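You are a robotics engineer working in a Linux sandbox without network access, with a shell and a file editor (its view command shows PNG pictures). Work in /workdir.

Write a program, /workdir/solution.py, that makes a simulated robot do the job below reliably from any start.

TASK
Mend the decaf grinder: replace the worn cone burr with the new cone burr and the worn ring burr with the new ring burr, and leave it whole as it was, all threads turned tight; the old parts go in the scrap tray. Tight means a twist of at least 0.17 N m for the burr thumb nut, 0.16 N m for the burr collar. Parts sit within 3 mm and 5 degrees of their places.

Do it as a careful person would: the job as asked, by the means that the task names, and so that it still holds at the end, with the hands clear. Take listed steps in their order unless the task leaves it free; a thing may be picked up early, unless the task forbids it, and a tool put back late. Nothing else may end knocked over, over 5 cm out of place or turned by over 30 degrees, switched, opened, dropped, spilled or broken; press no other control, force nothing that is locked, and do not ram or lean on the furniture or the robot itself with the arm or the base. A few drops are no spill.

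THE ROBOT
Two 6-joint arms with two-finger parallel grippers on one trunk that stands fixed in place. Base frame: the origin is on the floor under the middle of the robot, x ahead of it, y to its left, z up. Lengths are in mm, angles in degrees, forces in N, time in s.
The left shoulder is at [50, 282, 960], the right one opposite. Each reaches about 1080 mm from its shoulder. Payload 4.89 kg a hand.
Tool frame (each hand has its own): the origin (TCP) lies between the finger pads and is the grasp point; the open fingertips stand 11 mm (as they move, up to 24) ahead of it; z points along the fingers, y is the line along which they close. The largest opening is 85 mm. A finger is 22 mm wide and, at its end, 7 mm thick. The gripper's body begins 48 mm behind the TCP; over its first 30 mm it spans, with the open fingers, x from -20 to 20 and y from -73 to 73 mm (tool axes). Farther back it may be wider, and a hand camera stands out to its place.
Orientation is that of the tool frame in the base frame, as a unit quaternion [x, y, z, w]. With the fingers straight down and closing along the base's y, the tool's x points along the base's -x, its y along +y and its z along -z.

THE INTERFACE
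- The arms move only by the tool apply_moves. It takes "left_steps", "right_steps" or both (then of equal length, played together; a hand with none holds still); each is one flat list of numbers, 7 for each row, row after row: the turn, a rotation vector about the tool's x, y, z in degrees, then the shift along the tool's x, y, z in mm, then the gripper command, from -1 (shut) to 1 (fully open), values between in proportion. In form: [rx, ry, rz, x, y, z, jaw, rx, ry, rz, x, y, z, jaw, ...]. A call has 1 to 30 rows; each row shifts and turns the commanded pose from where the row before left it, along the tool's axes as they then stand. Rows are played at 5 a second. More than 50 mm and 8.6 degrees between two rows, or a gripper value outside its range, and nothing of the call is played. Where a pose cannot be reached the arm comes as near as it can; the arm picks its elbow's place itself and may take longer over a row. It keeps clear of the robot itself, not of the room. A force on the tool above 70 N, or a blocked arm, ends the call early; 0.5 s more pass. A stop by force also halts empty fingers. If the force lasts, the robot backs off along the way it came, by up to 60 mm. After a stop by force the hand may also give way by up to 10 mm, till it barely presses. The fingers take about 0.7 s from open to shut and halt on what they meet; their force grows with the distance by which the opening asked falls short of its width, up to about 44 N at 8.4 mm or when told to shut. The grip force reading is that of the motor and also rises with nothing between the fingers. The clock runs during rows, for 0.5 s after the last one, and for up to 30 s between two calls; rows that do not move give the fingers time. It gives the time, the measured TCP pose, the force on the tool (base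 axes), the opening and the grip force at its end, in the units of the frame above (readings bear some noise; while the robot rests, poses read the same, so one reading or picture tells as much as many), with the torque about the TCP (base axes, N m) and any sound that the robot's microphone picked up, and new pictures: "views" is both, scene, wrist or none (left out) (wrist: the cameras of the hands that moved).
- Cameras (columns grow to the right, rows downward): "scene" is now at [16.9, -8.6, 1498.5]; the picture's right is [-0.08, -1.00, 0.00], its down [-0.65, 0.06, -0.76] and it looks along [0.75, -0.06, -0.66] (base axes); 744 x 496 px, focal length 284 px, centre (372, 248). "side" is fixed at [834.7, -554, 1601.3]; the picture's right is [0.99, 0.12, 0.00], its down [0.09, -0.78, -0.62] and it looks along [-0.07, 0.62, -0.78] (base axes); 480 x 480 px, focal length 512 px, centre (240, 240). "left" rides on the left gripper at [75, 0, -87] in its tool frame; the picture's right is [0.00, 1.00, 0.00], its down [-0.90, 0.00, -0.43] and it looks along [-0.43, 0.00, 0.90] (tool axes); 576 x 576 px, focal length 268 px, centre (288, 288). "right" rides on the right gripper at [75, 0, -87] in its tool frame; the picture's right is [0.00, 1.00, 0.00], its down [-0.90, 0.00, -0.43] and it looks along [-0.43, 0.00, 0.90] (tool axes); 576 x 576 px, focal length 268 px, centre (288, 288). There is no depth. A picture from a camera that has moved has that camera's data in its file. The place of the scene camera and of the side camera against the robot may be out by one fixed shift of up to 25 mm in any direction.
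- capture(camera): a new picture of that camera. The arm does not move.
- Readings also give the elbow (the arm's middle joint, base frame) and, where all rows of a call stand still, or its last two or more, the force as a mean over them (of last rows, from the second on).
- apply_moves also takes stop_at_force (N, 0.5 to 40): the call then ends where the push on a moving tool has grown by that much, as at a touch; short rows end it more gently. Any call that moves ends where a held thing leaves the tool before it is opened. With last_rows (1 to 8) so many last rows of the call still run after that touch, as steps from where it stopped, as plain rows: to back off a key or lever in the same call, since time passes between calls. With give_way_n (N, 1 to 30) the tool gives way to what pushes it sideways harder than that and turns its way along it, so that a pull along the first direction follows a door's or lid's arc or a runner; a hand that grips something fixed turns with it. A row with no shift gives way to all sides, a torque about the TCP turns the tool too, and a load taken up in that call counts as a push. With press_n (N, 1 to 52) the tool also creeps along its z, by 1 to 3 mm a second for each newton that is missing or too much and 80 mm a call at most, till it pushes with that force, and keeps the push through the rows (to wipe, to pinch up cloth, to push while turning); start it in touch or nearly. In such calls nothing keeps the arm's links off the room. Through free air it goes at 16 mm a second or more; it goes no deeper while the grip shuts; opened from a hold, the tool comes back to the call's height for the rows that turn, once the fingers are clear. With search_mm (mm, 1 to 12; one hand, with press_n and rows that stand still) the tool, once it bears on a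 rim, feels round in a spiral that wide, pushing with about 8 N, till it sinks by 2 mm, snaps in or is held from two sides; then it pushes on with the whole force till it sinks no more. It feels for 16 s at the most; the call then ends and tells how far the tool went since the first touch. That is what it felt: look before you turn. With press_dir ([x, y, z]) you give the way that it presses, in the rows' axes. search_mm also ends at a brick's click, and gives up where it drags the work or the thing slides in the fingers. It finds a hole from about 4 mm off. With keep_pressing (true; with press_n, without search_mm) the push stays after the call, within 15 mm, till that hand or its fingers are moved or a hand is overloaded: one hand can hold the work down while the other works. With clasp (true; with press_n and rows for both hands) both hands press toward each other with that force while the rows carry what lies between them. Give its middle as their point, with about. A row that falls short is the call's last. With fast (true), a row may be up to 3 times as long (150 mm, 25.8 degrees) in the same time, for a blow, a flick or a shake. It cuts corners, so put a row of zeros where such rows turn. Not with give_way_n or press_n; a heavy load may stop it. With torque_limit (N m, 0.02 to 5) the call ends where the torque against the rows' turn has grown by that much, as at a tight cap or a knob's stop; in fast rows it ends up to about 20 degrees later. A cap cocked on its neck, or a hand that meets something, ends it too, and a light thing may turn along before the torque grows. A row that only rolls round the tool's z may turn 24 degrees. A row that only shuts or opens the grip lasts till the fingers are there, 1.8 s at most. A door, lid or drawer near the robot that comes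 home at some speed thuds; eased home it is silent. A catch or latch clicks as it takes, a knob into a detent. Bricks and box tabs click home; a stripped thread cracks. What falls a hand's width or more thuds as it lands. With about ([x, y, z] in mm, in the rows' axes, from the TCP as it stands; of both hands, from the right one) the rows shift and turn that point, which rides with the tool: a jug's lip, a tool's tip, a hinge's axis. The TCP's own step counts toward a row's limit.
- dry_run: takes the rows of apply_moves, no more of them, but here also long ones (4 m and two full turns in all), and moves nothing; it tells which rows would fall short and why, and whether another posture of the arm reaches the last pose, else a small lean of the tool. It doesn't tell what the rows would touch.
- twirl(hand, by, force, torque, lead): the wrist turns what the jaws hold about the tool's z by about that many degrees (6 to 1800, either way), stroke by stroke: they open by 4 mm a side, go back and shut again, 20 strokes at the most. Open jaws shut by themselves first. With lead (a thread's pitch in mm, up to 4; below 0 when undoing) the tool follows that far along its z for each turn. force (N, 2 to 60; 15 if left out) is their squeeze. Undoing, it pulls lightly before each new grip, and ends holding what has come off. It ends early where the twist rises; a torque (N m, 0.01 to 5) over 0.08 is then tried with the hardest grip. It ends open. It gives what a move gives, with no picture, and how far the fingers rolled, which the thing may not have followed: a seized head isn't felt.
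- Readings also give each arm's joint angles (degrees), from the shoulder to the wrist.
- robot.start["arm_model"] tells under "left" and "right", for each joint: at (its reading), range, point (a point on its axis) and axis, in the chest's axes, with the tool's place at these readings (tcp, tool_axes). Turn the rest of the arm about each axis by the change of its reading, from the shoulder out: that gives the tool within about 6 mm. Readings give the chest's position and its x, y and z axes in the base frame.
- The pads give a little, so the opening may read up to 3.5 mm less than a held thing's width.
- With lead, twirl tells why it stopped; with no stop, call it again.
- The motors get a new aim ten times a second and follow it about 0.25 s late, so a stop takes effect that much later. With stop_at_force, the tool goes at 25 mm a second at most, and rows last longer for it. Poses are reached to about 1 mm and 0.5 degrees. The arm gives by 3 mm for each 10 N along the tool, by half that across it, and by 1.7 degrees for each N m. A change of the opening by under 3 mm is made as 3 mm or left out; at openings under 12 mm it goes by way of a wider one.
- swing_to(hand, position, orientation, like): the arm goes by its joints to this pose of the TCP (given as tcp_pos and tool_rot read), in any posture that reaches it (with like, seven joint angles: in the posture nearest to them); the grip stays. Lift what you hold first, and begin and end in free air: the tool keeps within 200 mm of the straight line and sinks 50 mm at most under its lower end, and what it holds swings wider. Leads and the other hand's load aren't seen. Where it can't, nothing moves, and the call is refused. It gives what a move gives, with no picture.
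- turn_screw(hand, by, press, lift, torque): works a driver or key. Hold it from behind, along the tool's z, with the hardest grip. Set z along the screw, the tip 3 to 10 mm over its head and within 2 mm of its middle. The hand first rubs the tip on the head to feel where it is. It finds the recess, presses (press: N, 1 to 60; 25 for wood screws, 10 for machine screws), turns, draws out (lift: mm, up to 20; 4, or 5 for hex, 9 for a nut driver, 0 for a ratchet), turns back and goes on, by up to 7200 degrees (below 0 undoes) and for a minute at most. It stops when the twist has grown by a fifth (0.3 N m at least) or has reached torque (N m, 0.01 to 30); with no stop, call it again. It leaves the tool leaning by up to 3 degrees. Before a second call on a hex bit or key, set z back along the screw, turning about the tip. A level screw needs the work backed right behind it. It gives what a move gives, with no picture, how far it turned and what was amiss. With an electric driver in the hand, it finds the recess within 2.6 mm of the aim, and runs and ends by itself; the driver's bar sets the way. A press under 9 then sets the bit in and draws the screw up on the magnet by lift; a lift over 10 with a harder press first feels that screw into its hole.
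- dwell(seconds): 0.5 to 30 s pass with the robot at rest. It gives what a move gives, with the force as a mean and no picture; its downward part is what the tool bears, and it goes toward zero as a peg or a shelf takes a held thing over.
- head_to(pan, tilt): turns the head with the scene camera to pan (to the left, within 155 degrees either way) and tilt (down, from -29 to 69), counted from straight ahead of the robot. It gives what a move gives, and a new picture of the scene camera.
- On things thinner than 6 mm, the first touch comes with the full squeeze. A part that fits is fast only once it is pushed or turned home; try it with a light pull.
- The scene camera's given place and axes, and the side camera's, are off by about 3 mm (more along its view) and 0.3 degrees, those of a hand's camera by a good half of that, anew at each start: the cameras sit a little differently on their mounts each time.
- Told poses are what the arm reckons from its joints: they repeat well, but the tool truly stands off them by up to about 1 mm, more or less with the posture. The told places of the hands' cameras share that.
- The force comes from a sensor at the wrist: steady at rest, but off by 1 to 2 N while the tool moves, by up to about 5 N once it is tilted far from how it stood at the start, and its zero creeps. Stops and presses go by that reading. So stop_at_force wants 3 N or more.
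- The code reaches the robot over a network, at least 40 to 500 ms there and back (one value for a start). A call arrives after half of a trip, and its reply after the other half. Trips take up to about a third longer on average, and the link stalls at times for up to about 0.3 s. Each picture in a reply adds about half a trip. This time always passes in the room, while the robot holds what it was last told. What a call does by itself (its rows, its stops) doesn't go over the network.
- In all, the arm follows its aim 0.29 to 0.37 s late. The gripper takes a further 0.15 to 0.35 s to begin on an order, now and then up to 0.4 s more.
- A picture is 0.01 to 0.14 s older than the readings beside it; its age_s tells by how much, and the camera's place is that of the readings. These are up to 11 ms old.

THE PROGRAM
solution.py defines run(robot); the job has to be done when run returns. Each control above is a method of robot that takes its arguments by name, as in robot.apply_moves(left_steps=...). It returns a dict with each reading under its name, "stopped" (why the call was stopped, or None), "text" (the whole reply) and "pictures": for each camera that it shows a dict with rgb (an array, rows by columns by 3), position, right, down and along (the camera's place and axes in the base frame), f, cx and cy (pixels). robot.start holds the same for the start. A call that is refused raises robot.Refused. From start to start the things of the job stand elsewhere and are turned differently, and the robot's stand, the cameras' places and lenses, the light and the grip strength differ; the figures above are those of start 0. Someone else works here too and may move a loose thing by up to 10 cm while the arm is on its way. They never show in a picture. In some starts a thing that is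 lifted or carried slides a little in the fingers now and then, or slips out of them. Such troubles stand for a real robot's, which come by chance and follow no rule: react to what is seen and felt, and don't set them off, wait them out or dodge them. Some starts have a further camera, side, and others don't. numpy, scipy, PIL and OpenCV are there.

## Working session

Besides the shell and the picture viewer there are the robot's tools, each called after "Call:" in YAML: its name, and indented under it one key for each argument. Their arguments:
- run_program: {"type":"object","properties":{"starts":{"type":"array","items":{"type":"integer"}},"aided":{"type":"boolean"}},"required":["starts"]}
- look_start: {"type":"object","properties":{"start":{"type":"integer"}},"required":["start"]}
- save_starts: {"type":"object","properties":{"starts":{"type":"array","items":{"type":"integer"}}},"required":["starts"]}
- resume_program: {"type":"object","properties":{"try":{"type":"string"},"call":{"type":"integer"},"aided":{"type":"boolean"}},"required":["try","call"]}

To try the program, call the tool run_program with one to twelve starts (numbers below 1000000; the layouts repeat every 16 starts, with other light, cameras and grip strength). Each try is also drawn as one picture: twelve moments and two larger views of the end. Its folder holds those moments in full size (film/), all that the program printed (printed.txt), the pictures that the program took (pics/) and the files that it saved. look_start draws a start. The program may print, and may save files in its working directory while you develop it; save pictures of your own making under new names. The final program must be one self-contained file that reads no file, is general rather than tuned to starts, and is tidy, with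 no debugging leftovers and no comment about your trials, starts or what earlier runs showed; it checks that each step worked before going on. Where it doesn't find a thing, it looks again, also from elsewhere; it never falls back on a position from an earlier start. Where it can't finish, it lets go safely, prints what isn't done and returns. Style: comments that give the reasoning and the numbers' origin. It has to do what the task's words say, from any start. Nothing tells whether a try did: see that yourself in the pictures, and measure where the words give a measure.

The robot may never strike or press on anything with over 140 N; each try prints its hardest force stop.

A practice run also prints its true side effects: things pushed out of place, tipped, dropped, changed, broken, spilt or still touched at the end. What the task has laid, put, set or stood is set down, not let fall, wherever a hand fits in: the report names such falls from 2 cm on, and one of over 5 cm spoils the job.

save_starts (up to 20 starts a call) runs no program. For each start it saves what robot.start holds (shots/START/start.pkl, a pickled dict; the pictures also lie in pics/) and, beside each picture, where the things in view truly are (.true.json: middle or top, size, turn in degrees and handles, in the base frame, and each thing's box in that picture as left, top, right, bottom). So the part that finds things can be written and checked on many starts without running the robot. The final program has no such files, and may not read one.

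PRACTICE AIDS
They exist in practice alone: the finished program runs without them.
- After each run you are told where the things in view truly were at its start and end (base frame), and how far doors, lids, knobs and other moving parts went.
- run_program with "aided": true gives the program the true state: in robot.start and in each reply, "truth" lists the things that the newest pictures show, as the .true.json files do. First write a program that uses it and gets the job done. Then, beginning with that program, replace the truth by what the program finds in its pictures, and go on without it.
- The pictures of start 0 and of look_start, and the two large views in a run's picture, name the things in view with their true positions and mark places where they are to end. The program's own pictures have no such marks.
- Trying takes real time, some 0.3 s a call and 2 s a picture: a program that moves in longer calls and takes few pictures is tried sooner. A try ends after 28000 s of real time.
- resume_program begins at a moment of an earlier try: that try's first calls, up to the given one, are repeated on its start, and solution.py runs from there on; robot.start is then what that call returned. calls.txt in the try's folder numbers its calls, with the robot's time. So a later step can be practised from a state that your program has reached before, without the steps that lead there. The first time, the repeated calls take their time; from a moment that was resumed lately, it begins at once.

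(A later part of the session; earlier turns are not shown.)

```bash
cd /workdir; ls; wc -l src/*.py dev/*.py
```

```text
dev
pics
runs
shots
show_truth.py
solution.py
src
start0
  165 src/10_arm.py
  266 src/20_vision.py
  209 src/30_things.py
   59 dev/base.py
   48 dev/collect.py
    3 dev/data.py
   19 dev/e1.py
    9 dev/e2.py
   16 dev/e3.py
   22 dev/e4.py
   28 dev/e5.py
   19 dev/e6.py
   17 dev/e7.py
   24 dev/e8.py
   27 dev/lib.py
   12 dev/t1.py
   21 dev/t2.py
   11 dev/t3.py
   30 dev/t4.py
   29 dev/t5.py
   25 dev/t6.py
   33 dev/t7.py
   14 dev/view.py
 1106 total
```

```bash
cd /workdir; cat src/10_arm.py
```

```text
# ---------------------------------------------------------------- geometry

UP = np.array([0.0, 0.0, 1.0])
FLIP = np.diag([-1.0, 1.0, -1.0])        # fingers straight down, closing along y


def unit(v):
    v = np.asarray(v, float)
    return v / max(np.linalg.norm(v), 1e-12)


def turn(axis, degrees):
    return Rotation.from_rotvec(unit(axis) * np.radians(degrees)).as_matrix()


def wrap(degrees, period=360.0):
    return (degrees + period / 2) % period - period / 2


def heading(degrees):
    return np.array([np.cos(np.radians(degrees)), np.sin(np.radians(degrees)), 0.0])


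def tilt_to(axis):
    """The shortest rotation that takes UP to axis."""
    c = np.cross(UP, axis)
    if np.linalg.norm(c) < 1e-9:
        return np.eye(3) if axis[2] > 0 else turn([1, 0, 0], 180)
    return turn(c, np.degrees(np.arctan2(np.linalg.norm(c), axis[2])))


def angle_between(a, b):
    return float(np.degrees(np.arccos(np.clip(np.dot(unit(a), unit(b)), -1, 1))))


def down(yaw=0.0, lean=0.0):
    """Tool pointing down. At yaw 0 the camera is on the robot's side; a lean
    swings the fingers away from the camera's side, about the closing line."""
    return turn(UP, yaw) @ FLIP @ turn([0, 1, 0], -lean)


def yaw_of(R):
    flat = tilt_to(-R[:, 2]).T @ R
    return float(np.degrees(np.arctan2(-flat[1, 0], -flat[0, 0])))


def tip_ahead(width):
    """How far the fingertips stand ahead of the TCP: each swings on a 57.5 mm
    link, which gives the stated 11 mm when open and 24 mm when nearly shut."""
    return np.sqrt(57.5 ** 2 - (37.0 - (85.4 - width) / 2) ** 2) - 33.0


class Trouble(Exception):
    """A step did not work and can't be put right."""


# ---------------------------------------------------------------- the arms

class Arm:
    """One hand: its readings, its reach and its plain moves."""

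    def __init__(self, link, name):
        self.link, self.name = link, name
        start = link.reading
        joints = start["arm_model"][name]
        point, axis = np.array(joints["point"]), np.array(joints["axis"])
        self.base = point[0] + start["chest position"]
        self.side = 1.0 if name == "left" else -1.0
        across = axis[1]

        def in_plane(v):
            return np.linalg.norm(v - across * (v @ across))

        self.offset = abs((point[5] - point[0]) @ across)
        self.length = in_plane(point[3] - point[1]) + in_plane(point[4] - point[3])
        self.wrist = abs((point[6] - point[5]) @ axis[5])
        self.tool = abs((joints["tcp"] - point[5]) @ axis[6])
        self.opening = 85.0
        self.camera = HandCamera()

    pos = property(lambda self: np.array(self.link.reading[self.name + "_tcp_pos"], float))
    rot = property(lambda self: Rotation.from_quat(self.link.reading[self.name + "_tool_rot"]).as_matrix())
    width = property(lambda self: self.link.reading[self.name + "_grip_width"])
    force = property(lambda self: np.array(self.link.reading[self.name + "_ft_force"], float))
    twist = property(lambda self: self.link.reading[self.name + "_torque"][2])

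    def bearing(self, p):
        """The direction of the arm's plane when its wrist is over p."""
        d = p[:2] - self.base[:2]
        inward = np.arcsin(min(1.0, self.offset / np.linalg.norm(d)))
        return float(np.degrees(np.arctan2(d[1], d[0]) + self.side * inward))

    def spare_reach(self, p, R):
        """How many mm the arm is short of full stretch at this pose."""
        z = R[:, 2]
        w = p - self.tool * z
        ahead = heading(self.bearing(w))
        link = unit(np.cross(z, np.cross(UP, ahead)))
        d = w - self.wrist * link - self.base
        return self.length - np.hypot(d @ ahead, d[2])

    def roll(self, p, R):
        """About the last joint's angle, which may be 175 degrees either way."""
        return wrap(yaw_of(R) - self.bearing(p - self.tool * R[:, 2]))

    def between(self, a, b, mm, degrees):
        """Poses from a to b. The yaw goes the way round that the wrist allows."""
        (p0, R0), (p1, R1) = a, b
        y0, y1 = (self.roll(p, R) + self.bearing(p - self.tool * R[:, 2]) for p, R in (a, b))
        swing = angle_between(R0[:, 2], R1[:, 2]) + abs(y1 - y0)
        n = int(max(1, np.ceil(np.linalg.norm(p1 - p0) / mm), np.ceil(swing / degrees)))
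        return [(p0 + (p1 - p0) * t,
                 tilt_to(-unit(R0[:, 2] * (1 - t) + R1[:, 2] * t)) @ down(y0 + (y1 - y0) * t))
                for t in np.arange(1, n + 1) / n]

    def play(self, rows, **options):
        """Plays rows of turn and shift; returns why it stopped, or None."""
        jaw = float(np.clip(self.opening / 42.5 - 1, -1, 1))
        for i in range(0, len(rows), 30):
            steps = [float(v) for row in rows[i:i + 30] for v in (*row, jaw)]
            stopped = self.link.call("apply_moves", **{self.name + "_steps": steps}, **options)["stopped"]
            if stopped:
                return stopped
        return None

    def follow(self, poses, mm=30.0, **options):
        """Moves through the poses in straight lines, mm to a row."""
        rows, here = [], (self.pos, self.rot)
        for pose in poses:
            for p, R in self.between(here, pose, mm, 7.5):
                rows.append([*Rotation.from_matrix(here[1].T @ R).as_rotvec(degrees=True),
                             *(here[1].T @ (p - here[0]))])
                here = (p, R)
        if "stop_at_force" not in options:
            rows.append([0] * 6)         # lets the arm catch up before it is read
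        return self.play(rows, **options)

    def settle(self, p, R, within=0.25):
        """Takes out the millimetre or so by which a long move misses."""
        for _ in range(5):
            off = Rotation.from_matrix(self.rot.T @ R).magnitude()
            if np.linalg.norm(self.pos - p) < within and np.degrees(off) < within:
                break
            self.follow([(p, R)])

    def jaws(self, opening):
        self.opening = opening
        self.play([[0] * 6])
        return self.width

    def picture(self):
        picture = self.link.call("capture", camera=self.name)["pictures"][self.name]
        return View(picture, self.camera, self.pos, self.rot, self.width)


class Link:
    """The robot and its newest readings."""

    def __init__(self, robot):
        self.robot, self.reading = robot, dict(robot.start)

    def call(self, control, **arguments):
        self.reading.update(getattr(self.robot, control)(**arguments))
        return self.reading
```

```bash
cd /workdir; cat src/20_vision.py
```

```text
# ---------------------------------------------------------------- seeing

class HandCamera:
    """What is known of the error in a hand camera's told pose: a shift (mm) and
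    a turn (degrees) in the tool's axes, and how sure each is."""

    def __init__(self):
        self.error = np.zeros(6)
        self.sureness = np.diag([1 / 1.5] * 3 + [1 / 0.17] * 3) ** 2    # as the robot's notes state


def sample(image, uv):
    """Bilinear reading of an image at points of any array shape."""
    flat = np.nan_to_num(uv).reshape(-1, 2).astype(np.float32)
    n = len(flat)
    rows = -(-n // 1024)
    flat = np.resize(flat, (rows, 1024, 2))
    got = cv2.remap(image, flat[..., 0], flat[..., 1], cv2.INTER_LINEAR, borderMode=cv2.BORDER_CONSTANT)
    return got.reshape(rows * 1024, -1)[:n].reshape(uv.shape[:-1] + image.shape[2:])


class View:
    """A hand camera's picture, with its edges worked out."""

    def __init__(self, picture, camera, tcp, tool, width):
        self.camera, self.tcp, self.tool = camera, tcp, tool
        self.told = np.array(picture["position"], float)
        self.axes = np.array([picture[k] for k in ("right", "down", "along")], float)
        self.f = picture["f"]
        self.middle = np.array([picture["cx"], picture["cy"]]) - 0.5
        self.rgb = np.asarray(picture["rgb"], np.float32)
        smooth = cv2.GaussianBlur(self.rgb, (0, 0), 0.8)
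        self.slope = np.dstack([cv2.Sobel(smooth, cv2.CV_32F, *d, scale=1 / 8) for d in ((1, 0), (0, 1))])
        # Slopes count against the local brightness, so that an edge weighs the same in shadow.
        self.light = cv2.GaussianBlur(self.rgb.mean(2), (0, 0), 2.0) + 15
        gx, gy = (self.slope[..., i:i + 3] / self.light[..., None] for i in (0, 3))
        xx, yy, xy = (gx * gx).mean(2), (gy * gy).mean(2), (gx * gy).mean(2)
        self.free = self.unmasked(width)
        # Edge direction as a doubled angle: 1 along a clear edge, 0 on average in grain or clutter.
        self.grain = np.dstack([xx - yy, 2 * xy]) * (self.free / (xx + yy + 0.015 ** 2))[..., None]

    def pose(self, error=None):
        error = self.camera.error if error is None else error
        twist = Rotation.from_rotvec(self.tool @ np.radians(error[3:])).as_matrix()
        return self.told + self.tool @ error[:3], self.axes @ twist.T

    eye = property(lambda self: self.pose()[0])

    def from_tool(self):
        """The same view in the tool's own frame, for what the hand holds."""
        own = copy.copy(self)
        own.told, own.axes = (self.told - self.tcp) @ self.tool, self.axes @ self.tool
        own.tcp, own.tool = np.zeros(3), np.eye(3)
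        return own

    def project(self, points, error=None):
        eye, axes = self.pose(error)
        d = (points - eye) @ axes.T
        return self.middle + self.f * d[..., :2] / np.maximum(d[..., 2:], 1.0)

    def on_level(self, uv, z):
        """Where the rays through these pixels meet the level z."""
        eye, axes = self.pose()
        uv = np.asarray(uv, float)
        ray = np.concatenate([(uv - self.middle) / self.f, np.ones(uv.shape[:-1] + (1,))], -1) @ axes
        return eye + ray * (z - eye[2]) / np.minimum(ray[..., 2:], -1e-3)

    def unmasked(self, width):
        """1 where the hand's own fingers and body are not in the way."""
        free = np.ones(self.rgb.shape[:2], np.float32)
        free[:2], free[-2:], free[:, :2], free[:, -2:] = 0, 0, 0, 0
        for corners in hand_blocks(width)[:6] + [block((-33, 33), (-30, 30), (-64, -65))]:
            uv = self.project(self.tcp + corners @ self.tool.T)
            cv2.fillConvexPoly(free, cv2.convexHull(np.round(uv).astype(np.int32)), 0)
        return cv2.erode(free, np.ones((5, 5), np.uint8))

    def normals(self, points, tangents):
        uv = self.project(points)
        along = self.project(points + 0.1 * tangents) - uv
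        along /= np.maximum(np.linalg.norm(along, axis=-1, keepdims=True), 1e-9)
        return uv, np.stack([-along[..., 1], along[..., 0]], -1)

    def agreement(self, points, tangents, shifts):
        """For each shift of an outline: how well the picture's edges run along it
        (sum over its points), and how many of its points can be seen."""
        _, n = self.normals(points, tangents)
        doubled = np.stack([n[:, 0] ** 2 - n[:, 1] ** 2, 2 * n[:, 0] * n[:, 1]], -1).astype(np.float32)
        uv = self.project(points + shifts[:, None])
        return (sample(self.grain, uv) * doubled).sum((1, 2)), sample(self.free, uv).sum(1)

    def nearest_edges(self, points, tangents, reach):
        """For each point of an outline: the edge across it within reach pixels,
        the edge's normal, and a weight that is 0 where there is none."""
        uv, n = self.normals(points, tangents)
        steps = np.arange(-reach - 0.5, reach + 0.75, 0.5)
        line = uv[:, None] + steps[:, None] * n[:, None]
        gx, gy = sample(self.slope[..., :3].copy(), line), sample(self.slope[..., 3:].copy(), line)
        nx, ny = n[:, 0, None, None], n[:, 1, None, None]
        across = np.sqrt(((gx * nx + gy * ny) ** 2).mean(2))
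        along = np.sqrt(((gx * ny - gy * nx) ** 2).mean(2))
        a, b, c = across[:, :-2], across[:, 1:-1], across[:, 2:]
        peak = (b >= a) & (b > c) & (b > 1.7 * along[:, 1:-1])
        merit = np.where(peak, np.sqrt(b), 0) * np.exp(-(steps[1:-1] / reach) ** 2)
        i, k = np.arange(len(uv)), merit.argmax(1)
        a, b, c = a[i, k], b[i, k], c[i, k]
        offset = steps[k + 1] + 0.25 * np.clip((a - c) / np.minimum(a - 2 * b + c, -1e-6), -1, 1)
        contrast = (b / (sample(self.light, uv) + 1)) ** 2
        weight = (merit[i, k] > 0) * contrast / (contrast + 0.025 ** 2) * (sample(self.free, uv) > 0.99)
        return uv + offset[:, None] * n, n, weight


def block(x, y, z):
    return np.array([[a, b, c] for a in x for b in y for c in z], float)


def hand_blocks(width):
    """The hand as boxes in the tool's axes: pads, finger links, knuckles, body,
    and last the wrist and the camera."""
    tip, half = tip_ahead(width), width / 2
    blocks = []
    for s in (-1, 1):
        blocks += [block((-11, 11), (s * half, s * (half + 7)), (tip, tip - 38)),
                   block((-8, 8), (s * (half + 7), s * (half + 14)), (tip - 6, tip - 38)),
                   block((-19, 19), (s * (half + 4), s * (half + 31)), (tip - 37, -48))]
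    return blocks + [block((-20, 20), (-half - 31, half + 31), (-48, -78)),
                     block((-38, 38), (-38, 38), (-62, -78)),
                     block((-42, 42), (-42, 42), (-78, -300)),
                     block((42, 103), (-24, 24), (-74, -125))]


def circle(radius, z, count=48):
    a = np.arange(count) * 2 * np.pi / count
    return (np.stack([radius * np.cos(a), radius * np.sin(a), np.full(count, z)], -1),
            np.stack([-np.sin(a), np.cos(a), np.zeros(count)], -1))


def line(a, b, count):
    a, b = np.array(a, float), np.array(b, float)
    return a + (b - a) * ((np.arange(count) + 0.5) / count)[:, None], np.tile(unit(b - a), (count, 1))


def joined(pieces):
    return np.concatenate([p for p, _ in pieces]), np.concatenate([t for _, t in pieces])


class Shape:
    """A turned part. Its profile is (radius, height) from its foot up; bores are
    the radii of the hole at its foot and its top."""

    def __init__(self, profile, bores):
        self.profile, self.bores = np.array(profile, float), bores
        self.radius, self.height = self.profile[:, 0].max(), self.profile[-1, 1]

    def inside(self, points, margin=0.0):
        r, z = np.hypot(points[..., 0], points[..., 1]), points[..., 2]
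        return ((z > -margin) & (z < self.height + margin)
                & (r < np.interp(z, self.profile[:, 1], self.profile[:, 0]) + margin))

    def outline(self, eye, rim_only=False):
        """The edges seen from eye, both in the part's own axes: rims and flanks."""
        pieces = [circle(self.profile[-1, 0], self.height), circle(self.bores[1], self.height, 36)]
        if not rim_only:
            pieces += [circle(*self.profile[0], 36), circle(self.bores[0], 0.0, 24)]
            far, toward = np.hypot(*eye[:2]), np.degrees(np.arctan2(eye[1], eye[0]))
            for (r0, z0), (r1, z1) in zip(self.profile, self.profile[1:]):
                if z1 - z0 < 1:
                    pieces.append(circle(r0, z0, 36))
                    continue
                cosine = (r0 + (r1 - r0) * (eye[2] - z0) / (z1 - z0)) / max(far, 1e-6)
                for s in (-1, 1) if abs(cosine) < 1 else ():
                    out = heading(toward + s * np.degrees(np.arccos(cosine)))
                    pieces.append(line(r0 * out + z0 * UP, r1 * out + z1 * UP, int((z1 - z0) / 3) + 1))
        points, tangents = joined(pieces)
        rays = (eye - points) / np.linalg.norm(eye - points, axis=1, keepdims=True)
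        hidden = self.inside(points[:, None] + np.arange(1.0, 40.0, 1.5)[:, None] * rays[:, None], -0.3).any(1)
        return points[~hidden], tangents[~hidden]


def grid(half, step):
    """Level shifts on a square or oblong grid, as an array of rows by columns."""
    x, y = (np.arange(-int(h / step), int(h / step) + 1) * step for h in np.broadcast_to(half, 2))
    return np.stack([*np.meshgrid(x, y, indexing="ij"), np.zeros((len(x), len(y)))], -1)


def scan(outline, foot, R, views, shifts, slack=0):
    """The mean agreement of an outline with the views at each shift of a grid.
    Each view may be out by slack cells."""
    total, count = 0.0, 0.0
    for view in views:
        own, tangents = outline(R.T @ (view.eye - foot))
        if len(own):
            got, seen = (a.reshape(shifts.shape[:2]) for a in
                         view.agreement(foot + own @ R.T, tangents @ R.T, shifts.reshape(-1, 3)))
            total = total + ndimage.maximum_filter(got / len(own), 2 * slack + 1)
            count = count + seen / len(own)
    return total / np.maximum(count, 0.8) + np.zeros(shifts.shape[:2])


def best_shift(outline, foot, R, views, half, step):
    shifts = grid(half, step)
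    score = scan(outline, foot, R, views, shifts)
    at = np.unravel_index(score.argmax(), score.shape)
    return foot + shifts[at], float(score[at])


def fit(outline, foot, R, views, loose=(5, 5, 1, 1, 1, 0), reaches=(4, 3, 2, 2, 1.5), learn=False):
    """Moves a thing till its outline lies on the edges in the views.

    foot and R are its pose; loose says how far that may be out: along and about
    the base axes, in mm and degrees. With learn, the camera's error is fitted
    too and kept. Returns the pose and the share of the outline that is met."""
    camera = views[0].camera
    prior = np.zeros((12, 12))
    prior[:6, :6] = np.diag(1 / np.maximum(loose, 1e-3) ** 2)
    prior[6:, 6:] = camera.sureness if learn else np.eye(6) * 1e6
    x, known = np.zeros(12), camera.error.copy()

    def posed(x):
        return foot + x[:3], Rotation.from_rotvec(np.radians(x[3:6])).as_matrix() @ R

    for reach in reaches:
        normal, pull, met, seen = prior.copy(), -prior @ x, 0.0, 0.0
        p, Q = posed(x)
        for view in views:
            own, tangents = outline(Q.T @ (view.eye - p))
            if not len(own):
                continue
            edge, n, weight = view.nearest_edges(p + own @ Q.T, tangents @ Q.T, reach)

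            def misses(x):
                p, Q = posed(x)
                error = known + x[6:] if view.camera is camera else None
                return ((edge - view.project(p + own @ Q.T, error)) * n).sum(1)

            miss = misses(x)
            J = np.stack([(miss - misses(x + 0.01 * e)) / 0.01 for e in np.eye(12)[:12 if learn else 6]], 1)
            J = np.pad(J, ((0, 0), (0, 12 - J.shape[1])))
            met += (weight * (np.abs(miss) < 1.0)).sum()
            seen += sample(view.free, edge).sum()
            weight = weight / (1 + (2.5 * miss / reach) ** 2)
            normal += J.T @ (J * weight[:, None])
            pull += J.T @ (weight * miss)
        x += np.linalg.solve(normal, pull)
        if learn:
            camera.error = known + x[6:]
    if learn:
        camera.sureness = np.linalg.inv(np.linalg.inv(normal)[6:, 6:])
    return (*posed(x), met / max(seen, 20.0))


def calibrate(outline, foot, views):
    """Learns a camera's error from views of one upright thing of known height, with
    the wrist rolled differently: the error turns with the hand, the thing does not."""
    camera, level = views[0].camera, np.eye(3)
    rows, seems = [np.eye(5)[2:] * 0.2], [np.zeros(3)]
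    for view in views:
        seen = best_shift(outline, foot, level, [view], 12, 0.4)[0]
        ray = seen + outline(view.eye - seen)[0].mean(0) - view.eye
        rows.append(np.hstack([np.eye(2), np.outer(ray[:2] / ray[2], view.tool[2]) - view.tool[:2]]))
        seems.append(seen[:2])
    x = np.linalg.lstsq(np.vstack(rows), np.concatenate(seems), rcond=None)[0]
    camera.error[:3] += x[2:]
    foot, _, met = fit(outline, np.array([*x[:2], foot[2]]), level, views, (5, 5, 0.2, 0, 0, 0),
                       (3, 2, 2, 1.5, 1.5), learn=True)
    return foot, met
```

```bash
cd /workdir; cat src/30_things.py
```

```text
# ---------------------------------------------------------------- the things
# All sizes are in mm, measured on pictures of the parts. Heights on the grinder
# count from the board that it stands on.

CONE = Shape([(14, 0), (14, 3), (9.1, 18), (9.1, 26)], (5.1, 5.0))
RING = Shape([(22.9, 0), (22.9, 24)], (19.5, 18.8))
NUT = Shape([(12.7, 0), (12.7, 15)], (4.3, 4.3))
COLLAR = Shape([(29.6, 0), (30, 27), (23.5, 27.5), (23.5, 38)], (27.0, 20.2))

BOARD = np.array([255.0, 580.0])
BOARD_THICK = 12.0
TRAY = np.array([110.0, 130.0])
TRAY_RIM, TRAY_FLOOR = 25.0, 4.0
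BODY = np.array([110.0, 120.0])          # the slots lie along its first side
BODY_TOP = 70.0
BURR_SEAT, COLLAR_SEAT, NUT_SEAT = 76.0, 78.0, 102.0
HOLDER_TOP, SHAFT_TOP, NUT_TOP = 85.0, 114.0, 117.0
TAB_OUT, TAB_HALF, TAB_TOP = 26.0, 3.0, 18.0


def rectangle(size, z, corner, spacing):
    """The straight parts of a level rectangle with rounded corners."""
    a, b = np.asarray(size) / 2
    return [piece for s in (-1, 1) for piece in (
        line([s * a, corner - b, z], [s * a, b - corner, z], int(2 * b / spacing)),
        line([corner - a, s * b, z], [a - corner, s * b, z], int(2 * a / spacing)))]


def tray_outline(eye):
    return joined(rectangle(TRAY, TRAY_RIM, 14, 4))


def nut_outline(eye):
    return NUT.outline(eye, rim_only=True)


def head_outline(eye):
    """The nut's and the collar's top rims, on the whole grinder."""
    top = COLLAR_SEAT + COLLAR.height
    return joined([circle(NUT.radius, NUT_TOP), circle(NUT.bores[1], NUT_TOP, 16),
                   circle(COLLAR.profile[-1, 0], top), circle(COLLAR.bores[1], top)])


def body_outline(eye, rounding=14.0):
    """The skyline of the grinder's rounded body, and the top of its chute."""
    half = np.array([*BODY / 2, BODY_TOP / 2 - 2]) - rounding
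    middle, axes = (BODY_TOP / 2 + 2) * UP, np.eye(3)
    pieces = [line([-12, -76, 45], [12, -76, 45], 10)] + [line([x, -76, 45], [x, -66, 45], 8) for x in (-12, 12)]
    for k in range(3):
        for s, t in ((1, 1), (1, -1), (-1, 1), (-1, -1)):
            a, b = s * axes[k - 1], t * axes[k - 2]
            edge = middle + (a + b) * half
            to_eye = np.array([(eye - edge) @ a, (eye - edge) @ b])
            for sign in (-1, 1) if np.linalg.norm(to_eye) > rounding else ():
                angle = np.arctan2(to_eye[1], to_eye[0]) + sign * np.arccos(rounding / np.linalg.norm(to_eye))
                if np.cos(angle) > 0 and np.sin(angle) > 0:
                    at = edge + rounding * (np.cos(angle) * a + np.sin(angle) * b)
                    pieces.append(line(at - 0.9 * half * axes[k], at + 0.9 * half * axes[k], int(half[k] / 2)))
    points, tangents = joined(pieces)
    rays = points[:, None] + np.linspace(0.01, 0.7, 70)[:, None] * (eye - points)[:, None]
    hidden = COLLAR.inside(rays - COLLAR_SEAT * UP, 3.0) | (np.abs(rays - middle) < half + rounding / 2).all(-1)
    return points[~hidden.any(1)], tangents[~hidden.any(1)]


def tab_outline(eye):
    """What shows of a ring burr's two tabs, which lie along its x."""
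    pieces = []
    for s in (-1, 1):
        root, out = s * RING.radius, s * TAB_OUT
        pieces += [line([x, -TAB_HALF, TAB_TOP], [x, TAB_HALF, TAB_TOP], 6) for x in (root, out)]
        pieces.append(line([out, -TAB_HALF, 0], [out, TAB_HALF, 0], 6))
        for y in (-TAB_HALF, TAB_HALF):
            pieces += [line([root, y, TAB_TOP], [out, y, TAB_TOP], 4), line([out, y, 0], [out, y, TAB_TOP], 10)]
            if y * (eye[1] - y) > 0:
                pieces.append(line([root, y, 0], [root, y, TAB_TOP], 10))
    points, tangents = joined(pieces)
    rays = points[:, None] + np.linspace(0.01, 0.3, 30)[:, None] * (eye - points)[:, None]
    hidden = RING.inside(rays, -0.1).any(1)
    return points[~hidden], tangents[~hidden]


def colour_spots(view, colour, least):
    """The pixels of each patch of brass or red in a view."""
    r, g, b = np.moveaxis(cv2.GaussianBlur(view.rgb, (0, 0), 1.0) + 4, 2, 0)
    mask = {"brass": (g > 1.45 * b) & (r > 1.05 * g) & (r < 1.75 * g) & (r > 45),
            "red": (r > 1.9 * g) & (g < 1.45 * b) & (r > 45)}[colour] & (view.free > 0)
    count, labels, stats, _ = cv2.connectedComponentsWithStats(mask.astype(np.uint8))
    return [np.argwhere(labels == i)[:, ::-1] for i in range(1, count) if stats[i, 4] >= least]


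def find_grinder(views):
    """The foot of the grinder's axis. The leaflet shows brass nuts too, but only
    the real one has round, level rims of the right size in every view."""
    best, foot = 0.0, None
    for view in views:
        spots = [s for s in colour_spots(view, "brass", 40) if len(s) < 2 * np.prod(np.ptp(s, axis=0)) and len(s) < 3000]
        for spot in spots:
            distance = 2 * NUT.radius * view.f / np.ptp(spot, axis=0).max()
            ray = unit(view.on_level(spot.mean(0), view.eye[2] - 100) - view.eye)
            for far in np.arange(0.6, 1.5, 0.015) * distance:
                at, shifts = view.eye + far * ray - NUT_TOP * UP, grid(4, 1.0)
                score = np.mean([scan(head_outline, at, np.eye(3), [v], shifts).max() for v in views])
                if score > best:
                    best, foot = score, at
    return foot, best


def best_turn(outline, foot, yaws, views, half, step, slack=0, allowed=None):
    """The place, yaw and agreement at which an upright outline suits best."""
    best, shifts = (foot, 0.0, -1.0), grid(half, step)
    for yaw in yaws:
        score = scan(outline, foot, turn(UP, yaw), views, shifts, slack)
        if allowed:
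            score = np.where(allowed(foot + shifts, yaw), score, -1.0)
        at = np.unravel_index(score.argmax(), score.shape)
        if score[at] > best[2]:
            best = (foot + shifts[at], float(yaw), float(score[at]))
    return best


def find_tray(views, level):
    best = (None, 0.0, 0.0)
    for view in views:
        for spot in colour_spots(view, "red", 1500):
            flat = view.on_level(spot, level + TRAY_RIM)[:, :2].astype(np.float32)
            middle, size, yaw = cv2.minAreaRect(flat)
            if min(size) > 50 and max(size) < 190:
                yaws = [yaw + a + b for a in (0, 90) for b in range(-8, 9, 2)]
                found = best_turn(tray_outline, np.array([*middle, level]), yaws, views, 30, 1.5, 1)
                best = max(best, found, key=lambda f: f[2])
    return best


def find_board(views, grinder, tray):
    """The board's middle, yaw and score. It carries the grinder and the tray, and
    along all four sides it is less blue than the table beside it."""
    step, best = 2.0, (None, 0.0, -1.0)
    shifts, (a, b) = grid((260, 520), step), np.round(BOARD / 2 / step).astype(int)
    blues = [np.dstack([np.log(cv2.GaussianBlur(v.rgb[..., 2], (0, 0), 0.8) + 10), v.free]) for v in views]
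    for yaw in np.arange(-15, 15.1, 0.5):
        places = (grinder + tray) / 2 + shifts @ turn(UP, yaw).T
        flat = np.array([sample(blue, v.project(places)) for blue, v in zip(blues, views)])
        sides = []
        for k, across, along in ((0, a, b), (1, b, a)):
            ahead, behind = np.roll(flat, -1, k + 1), np.roll(flat, 1, k + 1)
            seen = np.minimum(ahead[..., 1], behind[..., 1]) > 0.99
            rise = (np.tanh((ahead - behind)[..., 0] / 0.05) * seen).sum(0) / np.maximum(seen.sum(0), 1)
            rise = ndimage.uniform_filter1d(rise, 2 * along - 15, axis=1 - k, mode="constant")
            sides += [np.roll(ndimage.maximum_filter1d(s * rise, 2, axis=k), -s * across, k) for s in (-1, 1)]
        score = np.mean(sides, axis=0)
        for p in (grinder, tray):
            score[(np.abs((p - places) @ turn(UP, yaw))[..., :2] > BOARD / 2 - 30).any(-1)] = -1
        at = np.unravel_index(score.argmax(), score.shape)
        best = max(best, (places[at], float(yaw), float(score[at])), key=lambda f: f[2])
    # Soft shade beside the board widens that step; the sharp edges then fix its place.
    middle, yaw, _ = best_turn(lambda eye: joined(rectangle(BOARD, 0.0, 15, 8)), best[0],
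                               best[1] + np.arange(-2, 2.1, 0.25), views, (6, 20), 1.0, 1)
    return middle, yaw, best[2]


def resting(shape, axis):
    """How far above its support a part's middle is, with its axis this way."""
    r, z = shape.profile.T
    return -((z - shape.height / 2) * axis[2] - r * np.hypot(*axis[:2])).min()


def tilted(tilt, count):
    return [np.cos(np.radians(tilt)) * UP + np.sin(np.radians(tilt)) * heading(a)
            for a in np.arange(count) * 360 / count]


def busy_places(views, places, step):
    """For a grid of places: how much they show edges of all directions, as a part
    does and as bare board, a shadow's edge or the board's rim do not."""
    total, count = 0.0, 0.0
    for view in views:
        uv = view.project(places)
        grain = sample(view.grain, uv)
        layers = np.dstack([grain, np.linalg.norm(grain, axis=-1), sample(view.free, uv)])
        soft = ndimage.gaussian_filter(layers, (8 / step, 8 / step, 0))
        total = total + soft[..., 2] - np.linalg.norm(soft[..., :2], axis=-1)
        count = count + soft[..., 3]
    return total / np.maximum(count, 1.0)


def guess_pose(shape, axes, views, support, half, step, slack):
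    """The best (agreement, foot, R) of a part with one of these axes that rests near
    support. It counts by the two views that show it best: it may be hidden in others."""
    best, shifts = (-1.0, None, None), grid(half, step)
    views = [v for v in views if sample(v.free, v.project(support[None] + shape.height / 2 * UP))[0] > 0.5]
    for axis in axes if views else ():
        R = tilt_to(axis)
        foot = support + resting(shape, axis) * UP - axis * shape.height / 2
        scores = np.sort([scan(shape.outline, foot, R, [v], shifts, slack) for v in views], axis=0)
        score = ndimage.gaussian_filter(scores[-2:].mean(0), 0.5 * slack)
        at = np.unravel_index(score.argmax(), score.shape)
        best = max(best, (float(score[at]), foot + shifts[at], R), key=lambda g: g[0])
    return best


def find_tabs(foot, R, views, spins):
    """R, spun about the ring's axis till the tabs lie along its x, and by how much
    that spin's agreement beats any that is well away from it."""
    score = np.array([scan(tab_outline, foot, R @ turn(UP, s), views, grid(0, 1))[0, 0] for s in spins])
    score = ndimage.gaussian_filter1d(score, 1.0, mode="nearest")
    spin = spins[score.argmax()]
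    rival = score[np.abs(wrap(spins - spin, 180)) > 22].max(initial=0.0)
    return R @ turn(UP, spin), score.max() - rival
```

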